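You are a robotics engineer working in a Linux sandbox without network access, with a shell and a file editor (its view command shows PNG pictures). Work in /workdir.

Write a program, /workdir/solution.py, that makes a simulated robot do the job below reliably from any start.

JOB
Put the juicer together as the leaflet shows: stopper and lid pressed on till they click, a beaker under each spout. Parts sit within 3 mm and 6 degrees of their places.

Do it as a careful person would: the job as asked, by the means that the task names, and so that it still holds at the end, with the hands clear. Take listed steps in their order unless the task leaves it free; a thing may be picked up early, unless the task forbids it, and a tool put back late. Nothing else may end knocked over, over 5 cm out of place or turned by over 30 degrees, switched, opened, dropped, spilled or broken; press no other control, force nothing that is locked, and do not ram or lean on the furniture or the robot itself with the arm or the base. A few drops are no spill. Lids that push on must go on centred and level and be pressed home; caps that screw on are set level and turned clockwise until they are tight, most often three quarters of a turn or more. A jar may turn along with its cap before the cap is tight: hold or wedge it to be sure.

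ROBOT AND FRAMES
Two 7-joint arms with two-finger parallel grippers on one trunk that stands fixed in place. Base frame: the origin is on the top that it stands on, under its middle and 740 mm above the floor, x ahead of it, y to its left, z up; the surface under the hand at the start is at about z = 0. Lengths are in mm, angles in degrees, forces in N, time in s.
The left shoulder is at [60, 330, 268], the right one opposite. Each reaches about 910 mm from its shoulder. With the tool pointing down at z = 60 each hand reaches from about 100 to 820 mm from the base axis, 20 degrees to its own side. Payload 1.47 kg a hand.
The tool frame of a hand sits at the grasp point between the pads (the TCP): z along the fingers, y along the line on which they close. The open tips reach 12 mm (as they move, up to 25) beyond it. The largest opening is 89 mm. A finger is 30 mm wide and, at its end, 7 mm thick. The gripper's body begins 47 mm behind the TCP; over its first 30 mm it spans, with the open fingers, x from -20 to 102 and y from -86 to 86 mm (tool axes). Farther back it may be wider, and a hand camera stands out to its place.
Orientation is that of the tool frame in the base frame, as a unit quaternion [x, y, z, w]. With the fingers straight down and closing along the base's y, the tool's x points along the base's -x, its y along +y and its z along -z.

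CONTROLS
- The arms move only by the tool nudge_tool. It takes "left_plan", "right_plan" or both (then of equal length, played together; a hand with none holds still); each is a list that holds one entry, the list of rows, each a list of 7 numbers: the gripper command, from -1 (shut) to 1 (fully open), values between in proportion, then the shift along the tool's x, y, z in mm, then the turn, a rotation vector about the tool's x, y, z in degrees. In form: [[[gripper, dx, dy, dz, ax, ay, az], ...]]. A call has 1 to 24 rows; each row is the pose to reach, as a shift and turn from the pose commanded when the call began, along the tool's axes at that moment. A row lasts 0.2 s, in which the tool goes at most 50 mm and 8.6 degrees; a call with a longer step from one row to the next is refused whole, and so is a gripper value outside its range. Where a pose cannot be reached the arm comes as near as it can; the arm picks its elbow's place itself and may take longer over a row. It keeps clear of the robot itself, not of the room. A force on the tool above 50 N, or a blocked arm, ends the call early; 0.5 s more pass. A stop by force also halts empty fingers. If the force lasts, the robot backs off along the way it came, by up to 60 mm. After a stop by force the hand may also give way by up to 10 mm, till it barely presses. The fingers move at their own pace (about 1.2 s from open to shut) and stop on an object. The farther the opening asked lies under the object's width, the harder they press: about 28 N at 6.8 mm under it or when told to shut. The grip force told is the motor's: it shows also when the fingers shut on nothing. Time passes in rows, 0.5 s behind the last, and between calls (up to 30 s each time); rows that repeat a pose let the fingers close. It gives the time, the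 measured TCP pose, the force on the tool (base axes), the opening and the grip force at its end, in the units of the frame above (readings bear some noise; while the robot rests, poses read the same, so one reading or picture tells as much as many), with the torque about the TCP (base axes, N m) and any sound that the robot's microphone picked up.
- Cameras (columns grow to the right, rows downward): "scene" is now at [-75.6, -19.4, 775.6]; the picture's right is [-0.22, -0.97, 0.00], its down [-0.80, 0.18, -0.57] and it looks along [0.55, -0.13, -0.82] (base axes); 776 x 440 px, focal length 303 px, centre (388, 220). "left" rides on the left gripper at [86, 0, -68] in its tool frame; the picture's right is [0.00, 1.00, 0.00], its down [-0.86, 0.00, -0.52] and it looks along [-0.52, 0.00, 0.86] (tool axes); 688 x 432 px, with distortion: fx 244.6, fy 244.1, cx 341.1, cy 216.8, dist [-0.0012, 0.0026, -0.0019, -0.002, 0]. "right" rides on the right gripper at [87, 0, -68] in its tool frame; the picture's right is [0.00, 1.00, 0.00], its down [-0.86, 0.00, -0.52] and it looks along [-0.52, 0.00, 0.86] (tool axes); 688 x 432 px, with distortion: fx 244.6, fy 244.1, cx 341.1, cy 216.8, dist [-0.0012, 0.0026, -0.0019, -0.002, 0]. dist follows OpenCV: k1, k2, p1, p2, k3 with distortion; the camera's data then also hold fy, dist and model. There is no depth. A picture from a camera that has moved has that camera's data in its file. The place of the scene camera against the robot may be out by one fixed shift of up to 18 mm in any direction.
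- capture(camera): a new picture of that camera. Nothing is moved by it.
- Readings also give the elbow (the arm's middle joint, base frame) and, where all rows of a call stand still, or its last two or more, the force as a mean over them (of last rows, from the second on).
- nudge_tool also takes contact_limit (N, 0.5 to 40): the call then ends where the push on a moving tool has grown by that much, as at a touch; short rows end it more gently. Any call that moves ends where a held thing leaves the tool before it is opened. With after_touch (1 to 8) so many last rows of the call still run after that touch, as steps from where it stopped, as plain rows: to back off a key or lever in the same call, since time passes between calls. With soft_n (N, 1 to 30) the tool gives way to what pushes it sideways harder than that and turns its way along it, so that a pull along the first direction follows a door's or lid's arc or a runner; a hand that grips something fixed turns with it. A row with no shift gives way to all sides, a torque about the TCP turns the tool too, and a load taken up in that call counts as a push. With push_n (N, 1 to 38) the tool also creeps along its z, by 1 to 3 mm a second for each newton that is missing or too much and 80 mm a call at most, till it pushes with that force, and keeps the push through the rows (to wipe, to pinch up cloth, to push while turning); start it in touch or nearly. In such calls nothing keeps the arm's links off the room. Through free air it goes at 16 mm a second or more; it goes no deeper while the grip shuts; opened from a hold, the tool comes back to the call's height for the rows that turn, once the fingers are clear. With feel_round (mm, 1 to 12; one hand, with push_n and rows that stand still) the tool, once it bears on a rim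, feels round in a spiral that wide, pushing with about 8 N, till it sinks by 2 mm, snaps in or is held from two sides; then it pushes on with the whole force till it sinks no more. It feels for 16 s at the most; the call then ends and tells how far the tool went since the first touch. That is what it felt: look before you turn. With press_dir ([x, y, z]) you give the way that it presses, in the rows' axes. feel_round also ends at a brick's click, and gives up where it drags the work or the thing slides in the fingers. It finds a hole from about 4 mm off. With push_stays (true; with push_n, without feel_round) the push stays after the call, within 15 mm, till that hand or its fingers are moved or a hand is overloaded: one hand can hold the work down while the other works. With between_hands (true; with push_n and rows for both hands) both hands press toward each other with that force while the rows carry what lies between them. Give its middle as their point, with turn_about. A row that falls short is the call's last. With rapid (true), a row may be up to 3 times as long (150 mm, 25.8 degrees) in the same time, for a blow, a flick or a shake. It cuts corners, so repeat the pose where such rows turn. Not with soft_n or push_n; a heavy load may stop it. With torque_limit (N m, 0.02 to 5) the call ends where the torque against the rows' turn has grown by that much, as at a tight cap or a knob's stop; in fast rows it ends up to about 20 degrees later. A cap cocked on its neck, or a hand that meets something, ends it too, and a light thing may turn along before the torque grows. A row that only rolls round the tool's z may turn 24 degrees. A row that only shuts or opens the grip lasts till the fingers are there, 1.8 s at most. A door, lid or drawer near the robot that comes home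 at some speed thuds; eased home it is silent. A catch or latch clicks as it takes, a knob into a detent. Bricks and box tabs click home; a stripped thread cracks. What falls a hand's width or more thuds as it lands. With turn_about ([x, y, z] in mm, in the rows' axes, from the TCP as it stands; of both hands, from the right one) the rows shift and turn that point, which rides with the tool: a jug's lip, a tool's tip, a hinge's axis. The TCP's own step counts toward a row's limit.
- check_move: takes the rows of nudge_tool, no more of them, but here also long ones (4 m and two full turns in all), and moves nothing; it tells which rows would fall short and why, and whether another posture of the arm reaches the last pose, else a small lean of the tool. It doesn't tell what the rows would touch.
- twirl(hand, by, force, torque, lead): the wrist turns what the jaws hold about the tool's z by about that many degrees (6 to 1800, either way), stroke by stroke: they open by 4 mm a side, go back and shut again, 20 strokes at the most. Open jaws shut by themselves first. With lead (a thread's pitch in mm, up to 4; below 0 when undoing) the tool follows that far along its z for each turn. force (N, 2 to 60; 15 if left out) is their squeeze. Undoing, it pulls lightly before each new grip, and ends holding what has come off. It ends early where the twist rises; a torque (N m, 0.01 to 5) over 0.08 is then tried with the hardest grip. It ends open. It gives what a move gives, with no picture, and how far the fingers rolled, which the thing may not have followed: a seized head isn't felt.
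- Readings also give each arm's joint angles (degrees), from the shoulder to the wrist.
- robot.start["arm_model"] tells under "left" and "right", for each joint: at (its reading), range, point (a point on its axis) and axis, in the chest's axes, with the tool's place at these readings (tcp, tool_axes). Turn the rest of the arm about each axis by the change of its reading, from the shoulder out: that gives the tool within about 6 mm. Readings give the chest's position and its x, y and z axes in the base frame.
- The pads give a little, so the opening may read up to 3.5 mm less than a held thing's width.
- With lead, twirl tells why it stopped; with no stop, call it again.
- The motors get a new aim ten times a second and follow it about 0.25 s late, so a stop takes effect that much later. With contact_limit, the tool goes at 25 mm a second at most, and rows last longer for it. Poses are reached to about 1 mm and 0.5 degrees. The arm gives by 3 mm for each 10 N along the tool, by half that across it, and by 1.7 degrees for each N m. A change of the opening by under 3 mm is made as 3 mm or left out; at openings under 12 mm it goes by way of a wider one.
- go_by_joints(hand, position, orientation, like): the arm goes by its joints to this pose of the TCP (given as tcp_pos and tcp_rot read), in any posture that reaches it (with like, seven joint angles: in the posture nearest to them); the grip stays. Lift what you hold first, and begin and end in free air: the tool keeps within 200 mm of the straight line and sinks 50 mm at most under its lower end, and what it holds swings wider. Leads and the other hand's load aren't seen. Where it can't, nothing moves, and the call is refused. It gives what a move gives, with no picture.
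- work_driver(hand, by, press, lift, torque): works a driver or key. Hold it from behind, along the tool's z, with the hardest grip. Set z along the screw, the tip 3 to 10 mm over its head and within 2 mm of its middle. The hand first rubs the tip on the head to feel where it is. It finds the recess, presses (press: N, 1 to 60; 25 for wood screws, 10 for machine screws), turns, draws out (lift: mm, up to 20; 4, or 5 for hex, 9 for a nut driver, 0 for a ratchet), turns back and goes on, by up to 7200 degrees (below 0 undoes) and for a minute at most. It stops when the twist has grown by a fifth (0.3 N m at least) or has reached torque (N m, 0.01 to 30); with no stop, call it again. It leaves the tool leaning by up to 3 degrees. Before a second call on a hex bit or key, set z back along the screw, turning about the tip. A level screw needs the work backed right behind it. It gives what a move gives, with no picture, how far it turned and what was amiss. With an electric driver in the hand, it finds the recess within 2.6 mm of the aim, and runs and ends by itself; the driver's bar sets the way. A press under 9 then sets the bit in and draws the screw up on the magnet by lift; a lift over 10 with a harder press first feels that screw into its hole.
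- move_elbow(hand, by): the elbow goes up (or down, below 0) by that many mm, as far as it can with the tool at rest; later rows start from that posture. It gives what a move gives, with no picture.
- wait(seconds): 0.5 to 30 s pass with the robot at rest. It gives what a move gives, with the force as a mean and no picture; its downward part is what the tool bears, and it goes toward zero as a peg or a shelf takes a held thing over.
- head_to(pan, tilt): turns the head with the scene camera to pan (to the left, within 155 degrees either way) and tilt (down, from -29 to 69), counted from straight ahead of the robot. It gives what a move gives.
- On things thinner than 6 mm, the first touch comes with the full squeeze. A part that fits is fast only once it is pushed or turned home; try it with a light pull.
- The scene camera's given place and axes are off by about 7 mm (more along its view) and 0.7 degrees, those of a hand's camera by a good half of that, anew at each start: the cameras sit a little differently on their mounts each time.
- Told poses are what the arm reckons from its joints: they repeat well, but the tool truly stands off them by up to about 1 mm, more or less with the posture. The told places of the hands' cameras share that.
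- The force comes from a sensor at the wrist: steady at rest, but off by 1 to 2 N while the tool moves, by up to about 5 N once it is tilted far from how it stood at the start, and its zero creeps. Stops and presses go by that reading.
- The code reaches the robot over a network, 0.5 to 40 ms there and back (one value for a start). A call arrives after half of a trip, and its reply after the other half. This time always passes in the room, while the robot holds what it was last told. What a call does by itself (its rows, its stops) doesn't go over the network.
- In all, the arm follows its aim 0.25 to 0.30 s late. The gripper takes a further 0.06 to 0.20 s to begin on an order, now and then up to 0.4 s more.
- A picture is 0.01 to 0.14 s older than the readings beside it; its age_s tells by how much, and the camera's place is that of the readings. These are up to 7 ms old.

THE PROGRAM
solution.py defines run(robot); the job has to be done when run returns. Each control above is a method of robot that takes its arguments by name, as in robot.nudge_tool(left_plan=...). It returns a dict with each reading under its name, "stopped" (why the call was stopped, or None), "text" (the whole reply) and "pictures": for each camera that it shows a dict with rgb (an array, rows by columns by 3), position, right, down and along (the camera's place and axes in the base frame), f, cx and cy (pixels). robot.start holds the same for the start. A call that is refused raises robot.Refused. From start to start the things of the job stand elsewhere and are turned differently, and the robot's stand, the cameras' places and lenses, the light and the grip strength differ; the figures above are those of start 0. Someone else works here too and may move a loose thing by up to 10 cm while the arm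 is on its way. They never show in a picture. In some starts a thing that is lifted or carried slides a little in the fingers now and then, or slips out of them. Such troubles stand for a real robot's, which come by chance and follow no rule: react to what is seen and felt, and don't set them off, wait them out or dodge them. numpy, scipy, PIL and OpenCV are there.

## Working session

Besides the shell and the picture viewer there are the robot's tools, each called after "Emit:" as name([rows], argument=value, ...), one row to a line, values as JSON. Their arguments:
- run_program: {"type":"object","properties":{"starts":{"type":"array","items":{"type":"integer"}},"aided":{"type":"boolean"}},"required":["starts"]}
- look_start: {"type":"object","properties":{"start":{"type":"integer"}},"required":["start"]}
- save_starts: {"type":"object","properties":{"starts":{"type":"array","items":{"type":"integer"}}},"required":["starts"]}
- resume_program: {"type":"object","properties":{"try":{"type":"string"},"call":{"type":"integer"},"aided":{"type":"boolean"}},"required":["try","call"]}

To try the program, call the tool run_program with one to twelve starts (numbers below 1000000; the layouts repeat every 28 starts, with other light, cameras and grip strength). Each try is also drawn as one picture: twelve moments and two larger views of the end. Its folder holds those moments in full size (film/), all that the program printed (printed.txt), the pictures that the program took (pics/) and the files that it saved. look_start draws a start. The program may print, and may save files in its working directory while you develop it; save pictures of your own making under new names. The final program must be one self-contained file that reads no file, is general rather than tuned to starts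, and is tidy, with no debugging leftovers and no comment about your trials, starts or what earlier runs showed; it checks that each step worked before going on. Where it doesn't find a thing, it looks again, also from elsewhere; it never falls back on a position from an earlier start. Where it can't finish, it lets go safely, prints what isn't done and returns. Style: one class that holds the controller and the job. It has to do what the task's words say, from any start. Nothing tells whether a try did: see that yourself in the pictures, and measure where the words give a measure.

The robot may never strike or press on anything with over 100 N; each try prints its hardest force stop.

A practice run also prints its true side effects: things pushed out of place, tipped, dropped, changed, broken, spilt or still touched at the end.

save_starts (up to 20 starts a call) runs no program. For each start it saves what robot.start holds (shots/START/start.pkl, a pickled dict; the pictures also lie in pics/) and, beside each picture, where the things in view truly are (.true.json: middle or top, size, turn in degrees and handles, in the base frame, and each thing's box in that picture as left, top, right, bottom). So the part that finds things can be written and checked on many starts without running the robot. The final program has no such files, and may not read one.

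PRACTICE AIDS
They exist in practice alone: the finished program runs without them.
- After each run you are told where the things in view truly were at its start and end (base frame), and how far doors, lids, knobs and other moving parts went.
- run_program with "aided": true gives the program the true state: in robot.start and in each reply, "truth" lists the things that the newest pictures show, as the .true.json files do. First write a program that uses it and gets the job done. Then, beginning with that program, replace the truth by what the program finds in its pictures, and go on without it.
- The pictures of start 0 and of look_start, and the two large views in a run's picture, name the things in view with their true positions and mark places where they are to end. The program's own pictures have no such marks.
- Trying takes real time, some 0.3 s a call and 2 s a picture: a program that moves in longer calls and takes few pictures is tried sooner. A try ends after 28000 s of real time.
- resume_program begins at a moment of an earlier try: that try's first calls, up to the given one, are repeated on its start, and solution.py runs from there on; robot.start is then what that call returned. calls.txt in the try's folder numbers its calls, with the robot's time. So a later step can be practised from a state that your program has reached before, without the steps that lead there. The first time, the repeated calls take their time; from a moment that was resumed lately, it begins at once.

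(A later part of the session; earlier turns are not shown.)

```bash
cd /workdir; cat src/c_vis.py
```

```text
# ---------------------------------------------------------------- pictures

def project(picture, camera, points):
    """Pixels of points; far outside the picture for what lies behind the camera."""
    local = (points - camera[:3, 3]) @ camera[:3, :3]
    depth = np.maximum(local[..., 2], 1e-3)
    x, y = np.clip(local[..., 0] / depth, -2, 2), np.clip(local[..., 1] / depth, -2, 2)
    k1, k2, p1, p2 = picture.dist[:4]
    r = x * x + y * y
    gain = 1 + k1 * r + k2 * r * r
    return np.stack([x * gain + 2 * p1 * x * y + p2 * (r + 2 * x * x),
                     y * gain + 2 * p2 * x * y + p1 * (r + 2 * y * y)], -1) * picture.focal + picture.centre


def sample(image, pixels, how=cv2.INTER_LINEAR):
    """Values of an image at a 1-D or 2-D array of pixels; zero outside."""
    grid = np.asarray(pixels, np.float32)
    if grid.size == 0:
        return np.zeros(grid.shape[:-1] + image.shape[2:], np.float32)
    values = cv2.remap(image, grid if grid.ndim == 3 else grid[None], None, how)
    return values if grid.ndim == 3 else values[0]


def edge_field(image, floor):
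    """Per pixel cos and sin of twice the edge normal's angle, near length one wherever an edge is."""
    gx, gy = (cv2.Sobel(image, cv2.CV_32F, *d, scale=1 / 8) for d in ((1, 0), (0, 1)))
    xx, yy, xy = (gx * gx).sum(2), (gy * gy).sum(2), (gx * gy).sum(2)
    return np.dstack([xx - yy, 2 * xy]) / (xx + yy + floor ** 2)[..., None]


def table_colour(pictures):
    """The table's colour as a camera gives it: that of most of the ground ahead of the robot."""
    ground = np.mgrid[120:460:10, -700:400:10, 0:1].reshape(3, -1).T
    pixels = []
    for picture in pictures:
        where = project(picture, camera_of(picture), ground)
        pixels.append(sample(picture.image, where[sample(picture.free, where) > 0.9]))
    pixels = np.vstack(pixels) + 8
    tint = np.log(pixels[:, ::2] / pixels[:, 1:2])
    alike = norm(tint - np.median(tint, 0)) < 0.04
    return np.percentile(pixels[alike], 65, axis=0) - 8


def colour_maps(image, table):
    """How much each pixel looks like each of the COLOURS, judged against the table's own colour."""
    r, g, b = np.moveaxis(np.log((image + 8) / (table + 8)), 2, 0).astype(np.float32)
    glare = np.float32(9) * (image[..., 0] > 249)          # where red is cut off, it may be anything higher
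    measures = (g, g), (r - g + glare, r - g), (b - g, b - g)
    return {name: np.min([np.clip(0.5 + np.minimum(most - low, high - least) / soft, 0, 1)
                          for (most, least), (low, high), soft in zip(measures, limits, (0.2, 0.04, 0.04))], 0)
            for name, limits in COLOURS.items()}


def develop(shot, hand, tool, gap, mount):
    """A picture with all that is needed to measure in it."""
    told = pose(shot['position'])
    told[:3, :3] = Rotation.from_matrix(np.array([shot['right'], shot['down'], shot['along']]).T).as_matrix()
    image = cv2.GaussianBlur(np.asarray(shot['rgb'], np.float32), (0, 0), 0.7)
    picture = Record(hand=hand, tool=tool, told=told, mount=mount, jitter=body(pose(), JITTER), image=image,
                     field=edge_field(image, 2.5), focal=np.array([shot['f'], shot.get('fy', shot['f'])]),
                     centre=np.array([shot['cx'], shot['cy']]), dist=shot.get('dist', [0] * 4))
    picture.fingers = np.add(finger_boxes(gap), [-1.5, 1.5] * 3)
    picture.frame = np.zeros(image.shape[:2], np.float32)
    picture.frame[3:-18, 3:-3] = 1
    picture.free = picture.frame.copy()
    for box in picture.fingers:
        pixels = project(picture, camera_of(picture), carry(tool, corners(box)))
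        cv2.fillConvexPoly(picture.free, cv2.convexHull(pixels.astype(np.int32)), 0)
    return picture


def camera_of(picture):
    return picture.told @ picture.mount.pose @ picture.jitter.pose


# ---------------------------------------------------------------- outlines

def body(frame, spread, kind=None):
    """Something whose pose is measured."""
    thing = Record(kind=kind, pose=frame, riders=[], edges=None, pressed=False, clicked=False)
    believe(thing, frame, spread)
    return thing


def put(thing, frame):
    """Moves a thing in thought, with all that rides on it."""
    for rider in thing.riders:
        rider.pose = frame @ inverse(thing.pose) @ rider.pose
    thing.pose = frame.copy()


def believe(thing, frame, spread, about=np.eye(4)):
    """Sets where a thing is thought to be, and how far off that may be in a frame of its own."""
    axes, origin = about[:3, :3].T, about[:3, 3]
    change = np.block([[axes, axes @ np.radians(np.cross(np.eye(3), origin)).T], [0 * axes, axes]])
    put(thing, frame)
    thing.prior = thing.pose
    thing.certainty = change.T @ np.diag(np.array(spread, float) ** -2) @ change
    if thing.kind in GRIPS and thing.kind not in PERIOD:
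        thing.certainty[5, 5] += 100


def stand(thing, frame, spread):
    """The same, with the doubt given in the base's axes about the thing's middle."""
    believe(thing, frame, spread, level_axes(frame, middle(thing.kind, frame)))


def outline(kind, eye):
    """Points, tangents and lengths along all edges of a part that an eye might see, in the part's frame."""
    shape = SHAPES[kind]
    pieces = []
    for x, y, radius, z in shape.rings:
        points = circle(radius, z, x, y, int(np.clip(radius * 1.2, 20, 72)))
        pieces.append((points, (np.roll(points, 1, 0) - np.roll(points, -1, 0)) / 2))
    lines = list(shape.lines)
    for x, y, r0, z0, r1, z1 in shape.walls:
        if abs(z1 - z0) > 9:
            facing = (r0 + (r1 - r0) * (eye[2] - z0) / (z1 - z0)) / np.hypot(eye[0] - x, eye[1] - y)
            for side in (-1, 1) if abs(facing) < 1 else ():
                angle = np.arctan2(eye[1] - y, eye[0] - x) + side * np.arccos(facing)
                lines.append([(x + r * np.cos(angle), y + r * np.sin(angle), z) for r, z in ((r0, z0), (r1, z1))])
    for start, end in np.array(lines, float).reshape(-1, 2, 3):
        count = int(np.clip(norm(end - start) / 4, 2, 12))
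        step = (end - start) / count
        pieces.append((start + np.outer(np.arange(count) + 0.5, step), np.tile(step, (count, 1))))
    return tuple(np.vstack(column) for column in zip(*pieces))


def behind_boxes(boxes, points, eye):
    """Whether any of some boxes stands between points and an eye."""
    boxes, ray = np.reshape(boxes, (-1, 1, 6)), eye - points + 1e-9
    near, far = np.sort([(boxes[..., i::2] - points) / ray for i in (0, 1)], 0)
    return (far.min(2) > np.maximum(near.max(2), 0)).any(0)


def hidden(kind, points, eye):
    """Whether a part stands between points and an eye, all in the part's frame."""
    shape = SHAPES[kind]
    ray = (eye - points) / norm(eye - points)[:, None]
    start = points + 1.5 * ray
    x, y, r0, z0, r1, z1 = np.reshape(shape.walls, (-1, 6)).T[:, :, None]
    slope = (r1 - r0) / np.where(z1 == z0, 1e-3, z1 - z0)
    px, py = start[:, 0] - x, start[:, 1] - y
    radius, growth = r0 + slope * (start[:, 2] - z0), slope * ray[:, 2]
    a = ray[:, 0] ** 2 + ray[:, 1] ** 2 - growth ** 2
    b = px * ray[:, 0] + py * ray[:, 1] - radius * growth
    blocked = behind_boxes(shape.boxes, start, eye)
    with np.errstate(all='ignore'):
        root = np.sqrt(b * b - a * (px * px + py * py - radius ** 2))
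        for reach in ((root - b) / a, (-root - b) / a):
            share = (start[:, 2] + reach * ray[:, 2] - z0) / np.where(z1 == z0, 1e-3, z1 - z0)
            blocked |= ((reach > 0) & (share >= 0) & (share <= 1)).any(0)
    return blocked


def screened(points, eye, things):
    """Whether any of some things stands between points and an eye."""
    blocked, centre = np.zeros(len(points), bool), points.sum(0) / max(len(points), 1)
    for thing in things:
        if not blocked.all() and norm(np.cross(thing.pose[:3, 3] - eye, centre - eye)) < 300 * norm(centre - eye):
            back = inverse(thing.pose)
            blocked[~blocked] = hidden(thing.kind, carry(back, points[~blocked]), carry(back, eye[None])[0])
    return blocked


def in_sight(picture, thing, points, others):
    """Which points of a thing show in a picture."""
    if thing.kind == 'fingers':
        return np.ones(len(points), bool)
    camera = camera_of(picture)
    world = carry(thing.pose, points)
    eye, back = camera[:3, 3], inverse(picture.tool)
    seen = sample(picture.frame, project(picture, camera, world)) > 0.9
    seen &= ~behind_boxes(picture.fingers, carry(back, world), carry(back, eye[None])[0])
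    seen[seen] = ~screened(world[seen], eye, [thing] + [other for other in others if other is not thing])
    return seen


def edges_in_sight(picture, thing, others):
    """The edge pieces of a thing and its riders that show in a picture, in the thing's frame."""
    if thing.edges:
        return thing.edges
    pieces = []
    for member in [thing] + thing.riders:
        points, steps = outline(member.kind, (inverse(member.pose) @ camera_of(picture))[:3, 3])
        seen, place = in_sight(picture, member, points, others), inverse(thing.pose) @ member.pose
        pieces.append((carry(place, points[seen]), steps[seen] @ place[:3, :3].T))
    return tuple(np.vstack(column) for column in zip(*pieces))


def trace(picture, frame, points, steps):
    """Pixels, normals and pixel lengths of edge pieces for one pose or several."""
    camera = camera_of(picture)
    pixels = project(picture, camera, carry(frame, points))
    along = project(picture, camera, carry(frame, points + 0.1 * steps)) - pixels
    length = norm(along) + 1e-9
    return pixels, along[..., ::-1] * [-1, 1] / length[..., None], 10 * length


def aligned(picture, pixels, normals):
    """From -1 to 1: whether the picture has an edge across these normals."""
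    field = sample(picture.field, pixels)
    return field[..., 0] * (2 * normals[..., 0] ** 2 - 1) + field[..., 1] * 2 * normals.prod(-1)


def agreement(picture, thing, others, frames):
    """How well a thing's edges and colours would fit a picture at each of several poses near its own.

    The fit runs up to one. With it comes the length of edge, in pixels, that it is judged by.
    """
    points, steps = edges_in_sight(picture, thing, others)
    if len(points) < 8:
        return np.zeros(len(frames)), 0
    pixels, normals, length = trace(picture, frames, points, steps)
    length = np.minimum(length.mean(0), 6)
    edges = aligned(picture, pixels, normals) @ length / length.sum()
    colours = [np.ones((len(frames), 1))]
    if thing.kind in SOLIDS and not thing.riders and carry(thing.pose, part_points(thing.kind))[:, 2].min() < 4:
        for name, spots in SHAPES[thing.kind].spots:
            spots = carry(frames, spots[in_sight(picture, thing, spots, others)])
            colours.append(sample(picture.colours[name], project(picture, camera_of(picture), spots)))
    return edges * (0.4 + 0.6 * np.hstack(colours).mean(1)), length.sum()


def fits(pictures, thing, others, frames):
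    """The same for several pictures; those that show much of the thing count most."""
    total, weights = np.zeros(len(frames)), 1e-6
    for picture in pictures:
        fit, weight = agreement(picture, thing, others, frames)
        total, weights = total + fit * weight ** 2, weights + weight ** 2
    return total / weights, np.sqrt(weights)


def fit_of(pictures, thing, others):
    return fits(pictures, thing, others, thing.pose[None])[0][0]


def best_shift(pictures, thing, others, roam):
    """The thing's pose, shifted level by up to some mm to where it fits pictures best; the fit; its weight."""
    frames = upright(*np.mgrid[-roam:roam:11j, -roam:roam:11j].reshape(2, -1)) @ thing.pose
    fit, weight = fits(pictures, thing, others, frames)
    return frames[fit.argmax()], fit.max(), weight


def match(picture, thing, others, reach):
    """Pairs the thing's edges with the picture's, within some pixels."""
    points, steps = edges_in_sight(picture, thing, others)
    pixels, normals, length = trace(picture, thing.pose, points, steps)
    offsets = np.arange(-reach - 1, reach + 1.1, 0.25)
    values = sample(picture.image, pixels[:, None] + normals[:, None] * offsets[:, None], cv2.INTER_CUBIC)
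    slope, offsets = norm(values[:, 4:] - values[:, :-4]), offsets[3:-3]
    before, here, after = slope[:, :-2], slope[:, 1:-1], slope[:, 2:]
    merit = (here >= before) * (here > after) * (here > 3) * here / (here + 12) * np.exp(-(offsets / reach) ** 2)
    best = np.arange(len(points)), merit.argmax(1)
    bend = np.minimum(before[best] - 2 * here[best] + after[best], -1e-6)
    offset = offsets[best[1]] + np.clip(0.125 * (before[best] - after[best]) / bend, -0.25, 0.25)
    found = pixels + normals * offset[:, None]
    weight = (merit[best] > 0) * np.maximum(aligned(picture, found, normals), 0) ** 2 * np.minimum(length / 6, 1)
    keep = weight > 0.02
    return points[keep], found[keep], normals[keep], weight[keep]


def edges_as_seen(picture, thing, others, reach):
    """A thing's edge pieces, each moved to where a picture shows it. They hold as long as it is seen from there."""
    points, found, normals, weight = match(picture, thing, others, reach)
    camera = inverse(thing.pose) @ camera_of(picture)
    scale = carry(inverse(camera), points)[:, 2:] / picture.focal
    shifts, steps = found - project(picture, camera, points), 6 * weight[:, None] * normals[:, ::-1] * (1, -1)
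    return points + (shifts * scale) @ camera[:3, :2].T, (steps * scale) @ camera[:3, :2].T


def levers(frame, points, pulls):
    """How residuals change with a small shift and turn of their points about a frame."""
    return np.hstack([pulls @ frame[:3, :3], np.radians(np.cross(points - frame[:3, 3], pulls) @ frame[:3, :3])])


def adjust(pairs, reach, cameras):
    """Moves things, and if asked the cameras too, till matched edges meet. Gives what is then sure of each."""
    moving = [thing for _, thing, _ in pairs]
    if cameras:
        moving += [picture.mount for picture, _, _ in pairs] + [picture.jitter for picture, _, _ in pairs]
    moving = list({id(thing): thing for thing in moving}.values())
    slot = {id(thing): np.arange(6) + 6 * i for i, thing in enumerate(moving)}
    for _ in range(3):
        normal = linalg.block_diag(*[thing.certainty for thing in moving])
        push = -normal @ np.concatenate([twist(inverse(thing.prior) @ thing.pose) for thing in moving])
        for picture, thing, (points, found, normals, weight) in pairs:
            camera, world = camera_of(picture), carry(thing.pose, points)
            error = ((project(picture, camera, world) - found) * normals).sum(1)
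            local = (world - camera[:3, 3]) @ camera[:3, :3]
            pulls = normals * picture.focal / local[:, 2:]
            pulls = np.c_[pulls, -(pulls * local[:, :2]).sum(1) / local[:, 2]] @ camera[:3, :3].T
            rows, index = levers(thing.pose, world, pulls), slot[id(thing)]
            if cameras:
                rows = np.hstack([rows, np.tile(-levers(camera, world, pulls), 2)])
                index = np.r_[index, slot[id(picture.mount)], slot[id(picture.jitter)]]
            weighted = rows.T * weight / (1 + (3 * error / reach) ** 2)
            normal[np.ix_(index, index)] += weighted @ rows
            push[index] -= weighted @ error
        doubt = inverse(normal)
        for thing, step in zip(moving, (doubt @ push).reshape(-1, 2, 3)):
            put(thing, thing.pose @ pose(*step))
    return {key: inverse(doubt[np.ix_(index, index)]) for key, index in slot.items()}


def refine(sightings, others=(), reaches=(3, 2, 1.5), cameras=False):
    """Fits things to pictures, given as (picture, thing). What is learnt about the cameras is kept."""
    for reach in reaches:
        pairs = [(picture, thing, match(picture, thing, others, reach)) for picture, thing in sightings]
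        certainty = adjust(pairs, reach, cameras)
    for picture, _ in sightings if cameras else ():
        picture.mount.prior, picture.mount.certainty = picture.mount.pose, certainty[id(picture.mount)]


def hunt(pictures, thing, others, frame, spread, about, count=800):
    """Finds a thing that may be well off a pose, by trying many poses round and between the best. Gives the fit."""
    random, moves = np.random.default_rng(0), np.zeros((1, 6))
    put(thing, frame)
    for scale in (1.3, 0.5, 0.25, 0.12, 0.06, 0.03):
        first, second = moves[random.integers(len(moves), size=(2, count))]
        tried = first + (second - first) * random.normal(0, 0.7, (count, 1))
        moves = np.vstack([moves, tried + random.normal(0, scale, (count, 6)) * spread])
        frames = frame @ about @ pose(moves[:, :3], moves[:, 3:]) @ inverse(about)
        order = np.argsort(-fits(pictures, thing, others, frames)[0] + 0.004 * ((moves / spread) ** 2).sum(1))
        moves = moves[order[:30]]
        put(thing, frames[order[0]])
    believe(thing, thing.pose, np.multiply(spread, 0.5), about)
    refine([(picture, thing) for picture in pictures], others, (2, 1.5))
    return fit_of(pictures, thing, others)


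def turn_by_tab(pictures, thing):
    """Turns a lid till its red tab is where pictures show it."""
    if thing.kind == 'lid':
        frames = thing.pose @ upright(y=-14) @ upright(yaw=np.arange(-12, 12.1, 0.2)) @ upright(y=14)
        tab = carry(frames, np.mgrid[-4.5:4.5:7j, 68:74:3j, 22:23].reshape(3, -1).T)
        red = np.mean([sample(picture.colours['red'], project(picture, camera_of(picture), tab)).mean(1)
                       for picture in pictures], 0)
        if red.max() > 0.5 / len(pictures):
            put(thing, frames[int(np.median(np.flatnonzero(red > 0.9 * red.max())))])
            thing.prior = thing.pose


def set_true(pictures):
    """Finds how a camera sits on its hand from the open fingers in its pictures."""
    still = Record(**vars(pictures[0]))
    still.image = np.median([picture.image for picture in pictures], 0).astype(np.float32)
    still.field, still.jitter = edge_field(still.image, 6), body(pose(), [0.001] * 6)
    fingers = body(still.tool, FINGERS, 'fingers')
    shifts = pose(np.mgrid[-12:12:25j, -12:12:25j, -16:16:17j].reshape(3, -1).T)
    fit, _ = agreement(still, fingers, [], still.told @ inverse(shifts) @ inverse(still.told) @ still.tool)
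    still.mount.pose = shifts[fit.argmax()]
    refine([(still, fingers)], reaches=(4, 3, 2), cameras=True)


# ---------------------------------------------------------------- finding parts

def mark_map(picture, kind, xs, ys):
    """On a level grid: how much a picture shows the mark of a part, and what that counts for."""
    height, radius, colour, spot = MARKS[kind]
    step, camera = xs[1] - xs[0], camera_of(picture)
    grid = np.stack(np.broadcast_arrays(xs[:, None], ys, float(height)), -1)
    pixels = project(picture, camera, grid)
    free = sample(picture.free, pixels)
    field = edge_field(sample(picture.image, pixels), 2.5) * free[..., None]
    span = int(radius / step) + 4
    across, along = np.mgrid[-span:span + 1, -span:span + 1] * step
    angle = 2 * np.arctan2(across, along)

    def round_about(values, ring, factor=1):
        kernel = np.exp(-((np.hypot(across, along) - ring) / step) ** 2)
        return cv2.filter2D(values, -1, kernel * factor / kernel.sum(), borderType=cv2.BORDER_CONSTANT)

    seen = round_about(free, radius)
    edges = round_about(field[..., 0], radius, np.cos(angle)) + round_about(field[..., 1], radius, np.sin(angle))
    tint = round_about(sample(picture.colours[colour], pixels) * free, spot) / np.maximum(round_about(free, spot), 0.5)
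    nearness = np.minimum(400 / norm(grid - camera[:3, 3]), 1.3)
    return np.maximum(edges, 0) / np.maximum(seen, 0.5) * tint, np.maximum(2 * seen - 1, 0) * nearness ** 4


def spot(pictures, kind, area, count):
    """The likeliest places of a part in an area (x from, to, y from, to)."""
    xs, ys = np.arange(area[0], area[1], 2.0), np.arange(area[2], area[3], 2.0)
    total, weight = np.zeros((2, len(xs), len(ys)))
    for picture in pictures:
        near = abs(ys - picture.told[1, 3]) < 560
        if near.sum() > 20:
            score, counts = mark_map(picture, kind, xs, ys[near])
            total[:, near] += counts * cv2.GaussianBlur(cv2.dilate(score, np.ones((3, 3))), (0, 0), 1)
            weight[:, near] += counts
    score = total / (weight + 0.25)
    peaks = np.argwhere((score == ndimage.maximum_filter(score, 15)) & (score > max(0.03, 0.25 * score.max())))
    return [(xs[i], ys[j]) for i, j in sorted(peaks, key=lambda peak: -score[tuple(peak)])[:count]]


def size_up(pictures, kind, x, y, others):
    """A part stood at a place and turned to fit the best pictures of it, with its fit and those sightings."""
    thing = body(upright(x, y), STANDING, kind)
    near = [picture for picture in pictures if norm(picture.told[:3, 3] - [x, y, 0]) < 720]
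    tried = [(picture, *best_shift([picture], thing, others, 7)) for picture in near]
    tried = [(picture, body(frame, STANDING, kind), weight) for picture, frame, _, weight in tried if weight > 25]
    tried.sort(key=lambda entry: -entry[2])
    yaw, thing.fit, thing.views = 0, 0, []
    if kind in PERIOD and tried:
        yaws = np.arange(0, PERIOD[kind], 2.5).reshape(-1, 6)
        fits = np.zeros(yaws.shape)
        for picture, view, weight in tried[:4]:
            for row, some in zip(fits, yaws):
                view.pose = view.prior @ upright(yaw=some.mean())
                row += weight * agreement(picture, view, others, view.prior @ upright(yaw=some))[0]
        yaw = yaws.flat[fits.argmax()]
    total = 1e-6
    for picture, view, _ in tried:
        view.pose = view.prior @ upright(yaw=yaw)
        view.pose, fit, weight = best_shift([picture], view, others, 3)
        thing.views.append((picture, view, fit))
        thing.fit, total = thing.fit + fit * weight ** 2, total + weight ** 2
    thing.fit /= total
    believe(thing, upright(x, y, 0, yaw), STANDING)
    return thing


def settle(things, others, cameras):
    """Fits newly spotted things to all the pictures in which they showed well, and judges each anew."""
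    good = [(picture, thing, view) for thing in things for picture, view, fit in thing.views if fit >= 0.6 * thing.fit]
    if good:
        pairs = [(picture, thing, match(picture, view, [other for other in others if other is not thing], 2))
                 for picture, thing, view in good]
        adjust(pairs, 15, cameras)
        adjust(pairs, 4, cameras)
        refine([(picture, thing) for picture, thing, _ in good], others, (2, 1.5), cameras)
    for thing in things:
        thing.fit = fit_of([picture for picture, _, _ in thing.views], thing, others)


def size_up_holder(pictures, place, others):
    pictures = [picture for picture in pictures if norm(picture.told[:2, 3] - place) < 600]
    thing = body(upright(*place), STANDING, 'holder')
    thing.fit = hunt(pictures, thing, others, thing.pose, (6, 6, 0.01, 0.01, 0.01, 25), pose(), 300)
    return thing


def sheet_fit(pictures, frames, inset):
    """For leaflets standing at some poses: how much whiter it is some mm inside their edges than outside."""
    rims = [np.vstack([streak((0, step - 210, step), (0, 210 - step, step), 12)]
                      + [streak((0, side * (210 - step), 20), (0, side * (210 - step), 280), 8) for side in (-1, 1)])
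            for step in (inset, -inset)]
    rims = [carry(frames.reshape(-1, 4, 4) @ LEANING, rim) for rim in rims]
    total, seen = 0, 1
    for picture in pictures:
        inner, outer = (project(picture, camera_of(picture), rim) for rim in rims)
        free, white = sample(picture.free, inner) * sample(picture.free, outer), picture.colours['white']
        total, seen = total + (free * (sample(white, inner) - sample(white, outer))).sum(1), seen + free.sum(1)
    return (total / seen).reshape(frames.shape[:-2])


def find_leaflets(pictures):
    """The sheets that lean at the back of the table."""
    frames, leaflets = upright(*np.mgrid[400:620:8, -800:800:8]), []
    fit = sheet_fit(pictures, frames, 8)
    for frame in frames[(fit == ndimage.maximum_filter(fit, 60)) & (fit > 0.25)]:
        for inset in (5, 3, 2):
            near = frame @ upright(*inset * np.mgrid[-2:2:9j, -2:2:9j, 0:1, -0.6:0.6:7j].reshape(4, -1))
            frame = near[sheet_fit(pictures, near, inset).argmax()]
        leaflets.append(body(frame @ LEANING, KNOWN, 'leaflet'))
    return leaflets


def strays(pictures, heights, things):
    """Places where the map has bare table but pictures show something lying, the largest first."""
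    ground = np.moveaxis(np.mgrid[GROUND], 0, -1)
    views, covered = 0, 0
    for picture in pictures:
        camera = camera_of(picture)
        pixels = project(picture, camera, np.dstack([ground, np.full(heights.shape, 10)]))
        seen = (sample(picture.free, pixels) > 0.9) & (norm(ground - camera[:2, 3]) < 1.4 * camera[2, 3])
        views, covered = views + seen, covered + seen * (sample(picture.colours['table'], pixels) < 0.5)
    new = (views >= 2) & (covered > 0.7 * views) & ndimage.binary_erosion(heights == 0) & ~footprints(things, 8)
    labels, count = ndimage.label(ndimage.binary_dilation(new, iterations=2))
    blobs = sorted((ground[new & (labels == number + 1)] for number in range(count)), key=len, reverse=True)
    return [blob.mean(0) for blob in blobs if len(blob) > 1]


def size_up_lying(pictures, kind, place, others):
    """A part laid at a place in the way that fits the nearest pictures best."""
    pictures = sorted(pictures, key=lambda picture: norm(picture.told[:2, 3] - place))[:4]
    tried = []
    for rest in lying_poses(kind):
        for yaw in range(0, 360 if tilt_of(rest) < 170 else 1, 8):
            thing = body(upright(*place, 0, yaw) @ rest, STANDING, kind)
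            thing.pose, thing.fit, _ = best_shift(pictures, thing, others, 14)
            tried.append(thing)
    tried = sorted(tried, key=lambda thing: -thing.fit)[:4]
    for thing in tried:
        about = level_axes(thing.pose, middle(kind, thing.pose))
        thing.fit = hunt(pictures, thing, others, thing.pose, np.multiply(STANDING, 0.4), about, 150)
    return max(tried, key=lambda thing: thing.fit)


def footprints(things, margin):
    """The cells of the map that things stand on, or nearly."""
    ground = np.moveaxis(np.mgrid[GROUND], 0, -1)
    points = np.stack([np.dstack([ground, np.full(ground.shape[:2], z)]) for z in (5, 25, 55)])
    return np.any([ndimage.binary_fill_holes(distance(points, thing.kind, thing.pose).min(0) < margin)
                   for thing in things], 0)


def carve(heights, picture):
    """Lowers a map of how high things may stand to where a camera saw the bare table past them."""
    grid, camera = np.moveaxis(np.mgrid[GROUND], 0, -1), camera_of(picture)
    bare = cv2.erode(cv2.medianBlur(picture.colours['table'], 3) * picture.free, np.ones((3, 3)))
    for z in range(0, CLUTTER_TOP, 10):
        near = norm(grid - camera[:2, 3]) < 1.6 * (camera[2, 3] - z)
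        pixels = project(picture, camera, np.dstack([grid, np.full(heights.shape, z)]))
        heights[near & (heights > z) & (sample(bare, pixels) > 0.5)] = z


def clutter_room(heights):
    """The distance from the clutter on a map, on a grid of 10 mm; below zero inside."""
    tops = ndimage.grey_dilation(ndimage.median_filter(heights, 3), 3)
    free = np.arange(0, 400, 10) > np.where(tops > 0, np.minimum(tops + 20, CLUTTER_TOP), -1)[..., None]
    inside = np.maximum(ndimage.distance_transform_edt(~free) - 1, 0)
    return (10 * (ndimage.distance_transform_edt(free) - inside)).astype(np.float32)
```

```bash
cd /workdir; sed -n 1,520p src/d_job.py
```

```text
# ---------------------------------------------------------------- the job

def tightness(room, least, ample):
    """A cost for little room."""
    return 10 * np.maximum(1 - room / ample, 0) ** 2 + UNFIT * (room < least)


def without(things, *some):
    return [thing for thing in things if not any(thing is other for other in some)]


def apart(one, other):
    """The level distance between the middles of two things."""
    return norm((middle(one.kind, one.pose) - middle(other.kind, other.pose))[:2])


def stands_free(thing, others):
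    """Whether a thing that was spotted stands in none of some others. The stopper may stand in its holder."""
    points = carry(thing.pose, part_points(thing.kind))
    return all(distance(points, other.kind, other.pose).min() > -8 for other in others if other.kind != 'holder')


def doubt(part):
    return STANDING if on_table(part.kind, part.pose) else SEATED


def seat(goal):
    return goal.support.pose @ pose(goal.offset)


def parting(part, goal):
    """Where a part is when the fingers let it go at a goal."""
    return raised(seat(goal), LET_DOWN.get(part.kind, 0) * goal.final)


def table_goal(x, y, yaw=0):
    """A stop on the table, on the way to a part's place."""
    return Record(support=body(upright(x, y, 0, yaw), KNOWN), offset=(0, 0, 0), rise=PICK_RISE, final=False)


def assembled(base, before):
    """The juicer on a base at some pose, as it will stand before a kind of part is put in."""
    built = {'base': body(base, KNOWN, 'base')}
    for kind, support, offset, _ in STEPS[:[step[0] for step in STEPS].index(before)]:
        built[kind] = body(built[support].pose @ pose(offset), KNOWN, kind)
    return list(built.values())


def choose(candidates, wanted, least):
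    """The best fitting candidates that are wanted and do not stand in one another."""
    chosen = []
    for thing in sorted(candidates, key=lambda thing: -thing.fit):
        if (thing.fit > least and [other.kind for other in chosen].count(thing.kind) < wanted.count(thing.kind)
                and all(apart(thing, other) > 0.8 * (MARKS[thing.kind][1] + MARKS[other.kind][1]) for other in chosen)):
            chosen.append(thing)
    return chosen


def best_grasp(kind, taking, setting):
    """The least cost of taking a part and setting it down with one grasp, and which hand and grasp that is."""
    setting = setting.reshape(len(HANDS), -1, len(HEADINGS))
    setting = np.min([np.roll(setting, turn // 15, -1) for turn in range(0, 360, PERIOD.get(kind, 15))], 0)
    cost = taking + setting.reshape(taking.shape)
    side, index = np.unravel_index(cost.argmin(), cost.shape)
    return Record(cost=cost.min(), hand=list(HANDS)[side], index=index)


class JuicerJob:
    """Drives the robot and keeps what is known about the parts. A step that fails raises RuntimeError."""

    def __init__(self, robot):
        self.robot = robot
        self.reading = robot.start
        self.arms = {hand: read_arm(robot.start, hand) for hand in HANDS}
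        self.aim = {hand: self.tool(hand) for hand in HANDS}
        self.opening = dict.fromkeys(HANDS, WIDE)
        self.hand = 'right'                     # the hand that moved last
        self.parked = set()
        self.trail = []                         # poses by which that hand came into a tight place
        self.barred = {hand: [] for hand in HANDS}      # poses at which something has gone wrong
        self.mounts = {hand: body(pose(), MOUNT) for hand in HANDS}
        self.table = {}                         # the table's colour in each camera
        self.tours = 0
        self.fixtures = [body(upright(), KNOWN, 'post')]
        self.fixtures += [body(arm.foot, KNOWN, 'column') for arm in self.arms.values()]
        self.heights = None                     # how high things may stand on the table
        self.room = None                        # the distance from all of them that are no parts
        self.walls = np.full(2, np.inf)         # the x of the wall ahead and the y of that to the left
        self.leaflets = []
        self.base = None
        self.loose = []                         # parts that are not yet in their places
        self.placed = {}                        # those that are, by their step
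        self.part = self.goal = None            # what is being worked on
        self.held = None
        self.shoved = 0                         # how far the holder has been pushed

    # ------------------------------------------------------------ readings and plain moves

    def call(self, control, **arguments):
        self.reading = getattr(self.robot, control)(**arguments)
        sound = str(self.reading.get('heard'))
        if self.part and self.part.kind in SNAP_TRAVEL and ('snap' in sound or 'click' in sound):
            self.part.clicked = True
        D.call(self, control, arguments)  #D
        return self.reading

    def tool(self, hand):
        return pose(self.reading[hand + '_tcp_pos'],
                    Rotation.from_quat(self.reading[hand + '_tcp_rot']).as_rotvec(degrees=True))

    def joints(self, hand):
        return np.array(self.reading[hand + '_joint angles'], float)

    def gap(self, hand):
        return self.reading[hand + '_finger_gap']

    def lift_force(self, hand):
        return self.reading[hand + '_contact_force'][2]

    def nudge(self, hand, moves, **limits):
        rows = [[2 * self.opening[hand] / WIDE - 1, *map(float, move)] for move in moves]
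        return self.call('nudge_tool', **{hand + '_plan': [rows]}, **limits)

    def grip(self, hand, opening):
        if opening != self.opening[hand]:
            self.opening[hand] = opening
            self.nudge(hand, np.zeros((1, 6)))

    def glide(self, hand, target, step=25, touch=None):
        """Goes straight to a pose, in rows of some mm. Gives False if a touch or anything else kept it from there."""
        while True:
            move = twist(inverse(self.aim[hand]) @ target)
            count = int(np.ceil(max(norm(move[:3]) / step, norm(move[3:]) / 5, 1)))
            moves = np.outer(np.arange(1, min(count, 24) + 1) / count, move)
            if self.nudge(hand, moves, **({'contact_limit': touch} if touch else {}))['stopped']:
                self.aim[hand] = self.tool(hand)
                return False
            self.aim[hand] = self.aim[hand] @ pose(moves[-1, :3], moves[-1, 3:])
            D.landed(self, hand)  #D
            if count <= 24:
                return norm(self.tool(hand)[:2, 3] - target[:2, 3]) < 4

    def feel_along(self, hand, targets, step=5, touch=6):
        """Goes through some poses till something is touched, and remembers the way back."""
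        for target in targets:
            self.trail.append(self.aim[hand])
            if not self.glide(hand, target, step, touch):
                return False
        return True

    def back_out(self):
        while self.trail:
            self.glide(self.hand, self.trail.pop(), 12)

    def leave(self, hand, tool, way):
        """Goes from a grip to where the hand hovers. Gives whether it got there."""
        self.trail.clear()
        return all(self.glide(hand, pose(way[i]) @ tool, *pace) for i, *pace in ((1, 6), (3, 5, 12), (5, 25)))

    def swing(self, hand, target, joints):
        """Goes to a pose by the joints."""
        self.call('go_by_joints', hand=hand, position=target[:3, 3].tolist(), like=joints.tolist(),
                  orientation=Rotation.from_matrix(target[:3, :3]).as_quat().tolist())
        self.aim[hand] = target
        D.landed(self, hand, joints)  #D
        if self.reading['stopped'] or norm(self.tool(hand)[:3, 3] - target[:3, 3]) > 5:
            self.aim[hand] = self.tool(hand)
            raise RuntimeError(f'the {hand} arm did not get there: {self.reading["stopped"]}')

    # ------------------------------------------------------------ room and routes

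    def things(self):
        """All that stands about and is known by its shape."""
        things = [self.base, *self.placed.values(), *self.loose, *self.leaflets]
        return without(things, None, self.held and self.held.part)

    def holders(self):
        return [thing for thing in self.loose if thing.kind == 'holder']

    def clutter_distance(self, points):
        if self.room is None:
            return points[..., 2] - CLUTTER_TOP + 50
        cells = (points - [GROUND[0].start, GROUND[1].start, 0]) / 10
        return ndimage.map_coordinates(self.room, np.moveaxis(cells, -1, 0), order=1, mode='nearest')

    def wall_distance(self, points):
        return np.minimum(self.walls[0] - points[..., 0], self.walls[1] - points[..., 1])

    def clearances(self, points, radii, things, ample):
        """For each of several clouds of points or spheres: how far it keeps from each of the things near by."""
        far = ample + np.max(radii)
        low, high = points.min((0, 1)) - far, points.max((0, 1)) + far
        for thing in things:
            outside = carry(thing.pose, part_points(thing.kind))
            if (low < outside.max(0)).all() and (outside.min(0) < high).all():
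                yield (distance(points, thing.kind, thing.pose, far) - radii).min(1)

    def crowding(self, points, radii, things, least, ample):
        """A cost for how near each comes to things and clutter."""
        return (2 * tightness((self.clutter_distance(points) - radii).min(1), -8, 32)
                + sum(tightness(room, least, ample) for room in self.clearances(points, radii, things, ample)))

    def hemming(self, hand, points, radii):
        """The same for the table, the walls and the robot itself, from which the arm keeps its own distances."""
        own, other, far = self.arms[hand], self.arms[OTHER[hand]], 75 + np.max(radii)
        rooms = [points[..., 2] - 2, self.wall_distance(points) - 4, norm(points - own.points[1]) - 106]
        rooms += [distance(points, kind, frame, far) - kept
                  for kind, frame, kept in (('post', pose(), 6), ('column', own.foot, 18), ('column', other.foot, 50))]
        low, high = points.min((0, 1)) - far, points.max((0, 1)) + far
        rooms += [norm(points - centre) - radius - 50 for centre, radius in zip(other.waiting, LINK_RADII)
                  if (low - radius < centre).all() and (centre < high + radius).all()]
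        return tightness((np.min(rooms, 0) - radii).min(1), 0, 20)

    def rate(self, hand, paths, shell, things, margin=0):
        """The cost of each of several short paths of the tool, with points that ride on it."""
        arm, count, ends = self.arms[hand], len(paths), paths[:, [0, -1]]
        joints, miss = solve(arm, ends.reshape(-1, 4, 4))
        cost = strain(arm, joints, miss).reshape(count, 2).sum(1)
        joints = joints.reshape(count, 2, 7)
        cost += UNFIT * (abs(joints[:, 0] - joints[:, 1]).max(1) > 70)
        for tool in self.barred[hand]:
            unlike = abs((ends - tool) * (60, 60, 60, 1)).max((2, 3)).min(1)
            cost += 15 * (unlike < 25) + 4 * (unlike < 125)
        fit = cost < UNFIT
        if fit.any():
            spheres, radii = link_spheres(arm, joints[fit].reshape(-1, 7)), LINK_RADII + margin
            cost[fit] += (self.crowding(spheres[:, SWINGING], radii[SWINGING], things, 6, 30)
                          + self.hemming(hand, spheres[:, LOWER_ARM], radii[LOWER_ARM])).reshape(-1, 2).max(1)
            fit = cost < UNFIT
        if fit.any():
            points = carry(paths[fit], shell).reshape(fit.sum(), -1, 3)
            cost[fit] += self.crowding(points, margin, things, 1, 12) + self.hemming(hand, points, margin)
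        return cost

    def either_hand(self, paths, shell, things):
        """The same for both hands; the one at work is preferred."""
        return np.array([self.rate(hand, paths, shell, things) + 3 * (hand != self.hand) for hand in HANDS])

    def leg(self, hand, start, end, shell):
        """A stretch that is straight in the joints: its postures and poses, the room at each, and its cost."""
        arm, length = self.arms[hand], norm((end - start) * JOINT_LEVERS)
        joints = np.linspace(start, end, int(length / 12) + 2)
        tools, spheres, rooms = forward(arm, joints)[0], link_spheres(arm, joints), []
        for points, radii in ((carry(tools, shell), 0), (spheres[:, SWINGING], LINK_RADII[SWINGING])):
            bounds = np.minimum(self.clutter_distance(points) + 12, self.wall_distance(points))
            rooms += [(bounds - radii).min(1), (points[..., 2] - radii).min(1) / 2.5,
                      *self.clearances(points, radii, self.things(), 60)]
        hemming = sum(np.minimum(self.hemming(hand, *cloud), 30)
                      for cloud in ((carry(tools, shell), 0), (spheres[:, LOWER_ARM], LINK_RADII[LOWER_ARM])))
        blocked = any(room.min() < min(3, room[0] - 1, room[-1] - 1) for room in rooms)
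        room = np.min(rooms, 0)
        cost = (tightness(room, -np.inf, 60) + hemming + 0.3).mean() * length / 100
        return Record(joints=joints, tools=tools, room=room, cost=np.inf if blocked else cost)

    def plan_route(self, hand, target):
        """The legs of a roomy way to a pose: up and away from the start, across, and in to the target."""
        arm, shell = self.arms[hand], hand_points(self.gap(hand), spacing=25)
        if self.held and self.held.hand == hand:
            shell = np.vstack([shell, carry(self.held.place, part_points(self.held.part.kind))])
        start, (end,) = self.joints(hand), solve(arm, target[None])[0]
        outs = [self.leg(hand, start, via, shell) for via in [start, *postures_round(arm, self.tool(hand))]]
        ins = [self.leg(hand, via, end, shell) for via in [end, *postures_round(arm, target)]]

        def promise(pair):
            first, last = pair
            return (first.cost + last.cost + 0.003 * norm((last.joints[0] - first.joints[-1]) * JOINT_LEVERS)
                    + tightness(np.array([first.room[-1], last.room[0]]), 3, 60).sum())

        best, least = None, np.inf
        for number, (first, last) in enumerate(sorted(product(outs, ins), key=promise)):
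            if first.cost + last.cost < least - 1 and (number < 25 or not best):
                across = self.leg(hand, first.joints[-1], last.joints[0], shell)
                cost = first.cost + across.cost + last.cost + 20 * (min(first.room[-1], last.room[0]) < ROOMY)
                if cost < least:
                    best, least = (first, across, last), cost
        D.route(hand, least, best)  #D
        if not best:
            raise RuntimeError(f'the {hand} hand has no free way there')
        legs = [leg for leg in best if leg is best[1] or np.ptp(leg.joints, axis=0).any()]
        legs[-1].tools[-1] = target
        return legs

    def follow(self, hand, leg):
        """Goes along a leg: by the joints if it is roomy and the arm agrees, else feeling its way."""
        last, done = len(leg.joints) - 1, 0
        if leg.room.min() > ROOMY:
            with suppress(self.robot.Refused):
                for stop in np.linspace(0, last, int(np.ptp(leg.joints[:, 0]) // 65) + 2).astype(int)[1:]:
                    self.swing(hand, leg.tools[stop], leg.joints[stop])
                    done = stop
        for tool in leg.tools[last:done:-4][::-1]:
            D.log('feeling', tool[:3, 3], leg.room.min().round(1))  #D
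            self.glide(hand, tool, 5, touch=8)
            if self.reading['stopped'] or norm(self.tool(hand)[:3, 3] - tool[:3, 3]) > 12:
                raise RuntimeError(f'the {hand} hand is held up on its way')

    def route(self, hand, target):
        """Takes a hand through free air to a pose."""
        self.hand = hand
        self.parked.discard(hand)
        self.trail.clear()
        self.barred[hand].append(target)
        for leg in self.plan_route(hand, target):
            self.follow(hand, leg)
        self.barred[hand].pop()

    def park(self, hand):
        if hand not in self.parked:
            self.route(hand, self.arms[hand].parking)
            self.parked.add(hand)

    def travel(self, hand, target, opening):
        """Takes a hand to a pose and an opening, with the other arm out of the way."""
        self.park(OTHER[hand])
        self.grip(hand, min(opening, self.opening[hand]))
        self.route(hand, target)
        self.grip(hand, opening)

    # ------------------------------------------------------------ looking

    def look(self, hand):
        reply = self.robot.capture(camera=hand)
        picture = develop(reply['pictures'][hand], hand, self.tool(hand), self.gap(hand), self.mounts[hand])
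        if hand in self.table:
            picture.colours = colour_maps(picture.image, self.table[hand])
        D.look(self, picture, reply)  #D
        return picture

    def view(self, hand, tool):
        """A picture from a pose, in a list; none if the hand cannot get there."""
        try:
            self.travel(hand, tool, WIDE)
        except RuntimeError as trouble:
            print(f'A view is left out: {trouble}')
            return []
        return [self.look(hand)]

    def tour(self):
        """Pictures of the whole table from both hands, each time from other places."""
        pictures, shift = [], self.tours % 3
        self.tours += 1
        for hand, side in HANDS.items():
            own = []
            for x, y, heading in SURVEY:
                own += self.view(hand, tool_pose((x - 40 * shift, side * (y - 45 * shift), 400), side * heading))
            if hand not in self.table:
                set_true(own)
                self.table[hand] = table_colour(own)
                for picture in own:
                    picture.colours = colour_maps(picture.image, self.table[hand])
            pictures += own
        return pictures

    def survey(self):
        """Finds all parts that are still wanted, trues the cameras on them and maps what else stands about."""
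        pictures = self.tour()
        wanted = [step[0] for step in STEPS if step not in self.placed] + ['base'] * (not self.placed)
        fixed = [self.base, *self.placed.values()] if self.placed else []
        candidates = [size_up(pictures, kind, x, y, fixed) for kind in dict.fromkeys(wanted)
                      for x, y in spot(pictures, kind, (-60, 740, -1150, 800), 2 + 2 * wanted.count(kind))]
        candidates = [thing for thing in candidates if stands_free(thing, fixed + self.fixtures)]
        clear = choose(candidates, wanted, 0.55)
        settle(clear, clear + fixed, True)
        for thing in without(candidates, *clear):
            settle([thing], fixed, False)
        for kind in dict.fromkeys(wanted):
            if [thing.kind for thing in clear].count(kind) < wanted.count(kind):
                candidates += self.fallen(pictures, kind, clear + fixed)
        found = choose(candidates, wanted, 0.38)
        self.loose = [thing for thing in found if thing.kind != 'base']
        self.base = next((thing for thing in found + fixed if thing.kind == 'base'), None)
        self.leaflets = find_leaflets(pictures)
        if self.base:
            self.loose += self.holder_near(pictures)
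        self.map_clutter(pictures)
        D.surveyed(self, candidates)  #D

    def holder_near(self, pictures):
        """The stopper's holder, in a list, if it stands near the place of a beaker."""
        candidates = [size_up_holder(pictures, place, self.things()) for x, y in beaker_places(self.base.pose)[:, :2, 3]
                      for place in spot(pictures, 'holder', (x - 140, x + 140, y - 140, y + 140), 3)
                      if all(distance(np.array([(*place, 8)]), thing.kind, thing.pose) > 8 for thing in self.things())]
        D.recognised(self, Record(kind='holder'), candidates)  #D
        return choose(candidates, ['holder'], 0.6)

    def map_clutter(self, pictures):
        self.heights = np.full(np.mgrid[GROUND].shape[1:], float(CLUTTER_TOP))
        for picture in pictures:
            carve(self.heights, picture)
        self.walls = [np.mgrid[GROUND[axis]][(self.heights == 0).sum(1 - axis) >= 10].max(initial=least) + 5
                      for axis, least in enumerate((500, 850))]
        self.heights[footprints(self.things() + self.fixtures, 20)] = 0
        self.room = clutter_room(self.heights)

    def views_of(self, thing, count):
        """Pictures of where a thing is thought to be, from well above it and from headings far apart."""
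        centre, headings = middle(thing.kind, thing.pose), np.tile(HEADINGS, 2)
        heights = np.repeat([max(centre[2] + 150, 250), 360], len(HEADINGS))
        views = upright(*centre[:2], heights) @ tool_pose((0, 0, 0), headings) @ upright(x=50)
        cost = self.either_hand(views[:, None], hand_points(WIDE), self.things()) + heights / 40
        points, others = carry(thing.pose, part_points(thing.kind)), without(self.things(), thing)
        for number, eye in enumerate(carry(views, CAMERA)[:, 0]):
            cost[:, number] += 30 * np.mean(screened(points, eye, others))
        pictures = []
        while len(pictures) < count and cost.min() < UNFIT:
            side, best = np.unravel_index(cost.argmin(), cost.shape)
            cost += 30 * np.maximum(1 - abs(wrap(headings - headings[best])) / 120, 0)
            cost[1 - side] += 5
            pictures += self.view(list(HANDS)[side], views[best])
        return pictures

    def track(self, picture, thing, spread, roam):
        """Fits a thing anew within some mm of where it was. Gives whether it is there; None if it cannot be seen."""
        before, others = thing.pose, self.things() + ([self.held.part] if self.held else [])
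        stand(thing, before, spread)
        put(thing, best_shift([picture], thing, others, roam)[0])
        turn_by_tab([picture], thing)
        refine([(picture, thing)], others)
        (fit,), weight = agreement(picture, thing, others, thing.pose[None])
        D.tracked(self, picture, thing, before, fit, weight)  #D
        if fit < (0.3 if thing.kind == 'beaker' else SHOWS) or weight < (150 if thing is self.base else 30):
            put(thing, before)
            return None if weight < (300 if thing is self.base else 30) else False
        return True

    def see_juicer(self, picture):
        """Measures the juicer as a whole, which may have been moved. Gives whether it shows."""
        base, before = self.base, self.base.pose
        seen = self.track(picture, base, BUILT if base.riders else KNOWN, 3)
        if seen is False:
            seen = hunt([picture], base, self.things(), before, MOVED, pose()) > SHOWS + 0.1
            D.log('juicer hunted', seen, twist(inverse(before) @ base.pose))  #D
            if not seen:
                put(base, before)
        return seen

    def learn_held(self, part, hand, place, pinch):
        """Measures a part that was just gripped, and keeps how it looks in the fingers."""
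        picture, others, seen = self.look(hand), without(self.things(), part), body(pose(), GRIPPED, part.kind)
        believe(seen, picture.tool @ place, GRIPPED, pinch)
        turn_by_tab([picture], seen)
        blur = 1.5 if part.kind == 'pusher' else 1      # its edges are rounded
        refine([(picture, seen)], others, (3 * blur, 2 * blur, 1.5 * blur))
        seen.edges = edges_as_seen(picture, seen, others, 2.5 * blur)
        self.held = Record(part=part, hand=hand, place=inverse(picture.tool) @ seen.pose, pinch=pinch, seen=seen)
        D.held(self, picture, picture.tool @ place, 'first', fit_of([picture], seen, others))  #D

    def see_held(self, picture):
        """Measures how the held part sits in the fingers, which may have changed."""
        held, seen, expected = self.held, self.held.seen, picture.tool @ self.held.place
        believe(seen, expected, GRIPPED, held.pinch)
        refine([(picture, seen)])
        best, best_fit = seen.pose, fit_of([picture], seen, [])
        D.held(self, picture, expected, 'steady', best_fit)  #D
        for spread in (SLID, SWUNG):
            if best_fit < 0.7:
                fit = hunt([picture], seen, [], expected, spread, held.pinch)
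                D.held(self, picture, expected, 'SLID' if fit > best_fit + 0.06 else 'slid', fit)  #D
                if fit > best_fit + 0.06:
                    best, best_fit = seen.pose, fit
        put(held.part, best)
        held.place = inverse(picture.tool) @ best

    def fallen(self, pictures, kind, others):
        """Candidates for a part that lies on its side, or askew on its seat."""
        candidates = []
        if self.heights is not None and kind in LYING:
            candidates += [size_up_lying(pictures, kind, place, others)
                           for place in strays(pictures, self.heights, others + self.fixtures)[:3]]
            candidates = [thing for thing in candidates if stands_free(thing, others + self.fixtures)]
        if self.part and self.part.kind == kind and not on_table(kind, seat(self.goal)):
            frame = seat(self.goal)
            frame = frame @ upright(yaw=(yaw_of(self.part.pose) - yaw_of(frame)) * (PERIOD.get(kind) != 360))
            thing = body(frame, SEATED, kind)
            thing.fit = hunt(pictures, thing, others, frame, ASKEW, level_axes(frame, middle(kind, frame)))
            if middle(kind, thing.pose)[2] > middle(kind, frame)[2] - 3:
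                candidates.append(thing)
        return candidates

    def recognise(self, pictures, part, least):
        """Looks for a part round where it was; with several pictures also for a fallen one. Gives whether it shows."""
        (x, y, _), others = middle(part.kind, part.pose), without(self.things(), part)
        candidates = [size_up(pictures, part.kind, *place, others)
                      for place in [(x, y), *spot(pictures, part.kind, (x - 250, x + 250, y - 250, y + 250), 4)]]
        candidates = [thing for thing in candidates if stands_free(thing, others + self.fixtures)]
        for thing in candidates:
            settle([thing], others, False)
        if len(pictures) > 1 and not choose(candidates, [part.kind], 0.65):
            candidates += self.fallen(pictures, part.kind, others)
        D.recognised(self, part, candidates)  #D
        found = choose(candidates, [part.kind], least)
        if found:
            put(part, found[0].pose)
        return bool(found)

    def find_again(self, part, picture=None):
        """Finds a part that is not where it was: in the picture at hand, from above, or on the whole table."""
        if not (picture and self.recognise([picture], part, 0.55)):
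            if not self.recognise(self.views_of(part, 3), part, SHOWS):
                self.survey()

    # ------------------------------------------------------------ choosing a grasp

    def rate_ways(self, hand, part, frames, places, pinches, rise, opening, slack=0):
        """For a part at some poses and sitting so in the tool: costs, and the best ways with and without it."""
        grip, others = GRIPS[part.kind], without(self.things(), part)
        shell, tools = hand_points(opening, tip_reach(grip.width)), frames @ inverse(places)
        stacked = not on_table(part.kind, frames[0])
        margin = 3 * (opening == grip.leave and not stacked) - slack
        ways = ways_out(tools, frames @ pinches, grip.depth, rise)[:1 if stacked else 2 if len(grip.radii) > 1 else 4]

        def rubbing(chosen, paths):
            points = carry(inverse(frames[chosen, None]) @ paths, shell)
            return tightness(distance(points, part.kind, pose(), 5).min((1, 2), initial=5), 1 - 2 * slack, 5)

        still = self.rate(hand, tools[:, None], shell, others, margin)
        still[still < UNFIT] += rubbing(still < UNFIT, tools[still < UNFIT, None])
        loaded, empty = np.tile(still + UNFIT, (2, len(ways), 1))
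        for number, way in enumerate(ways):
```

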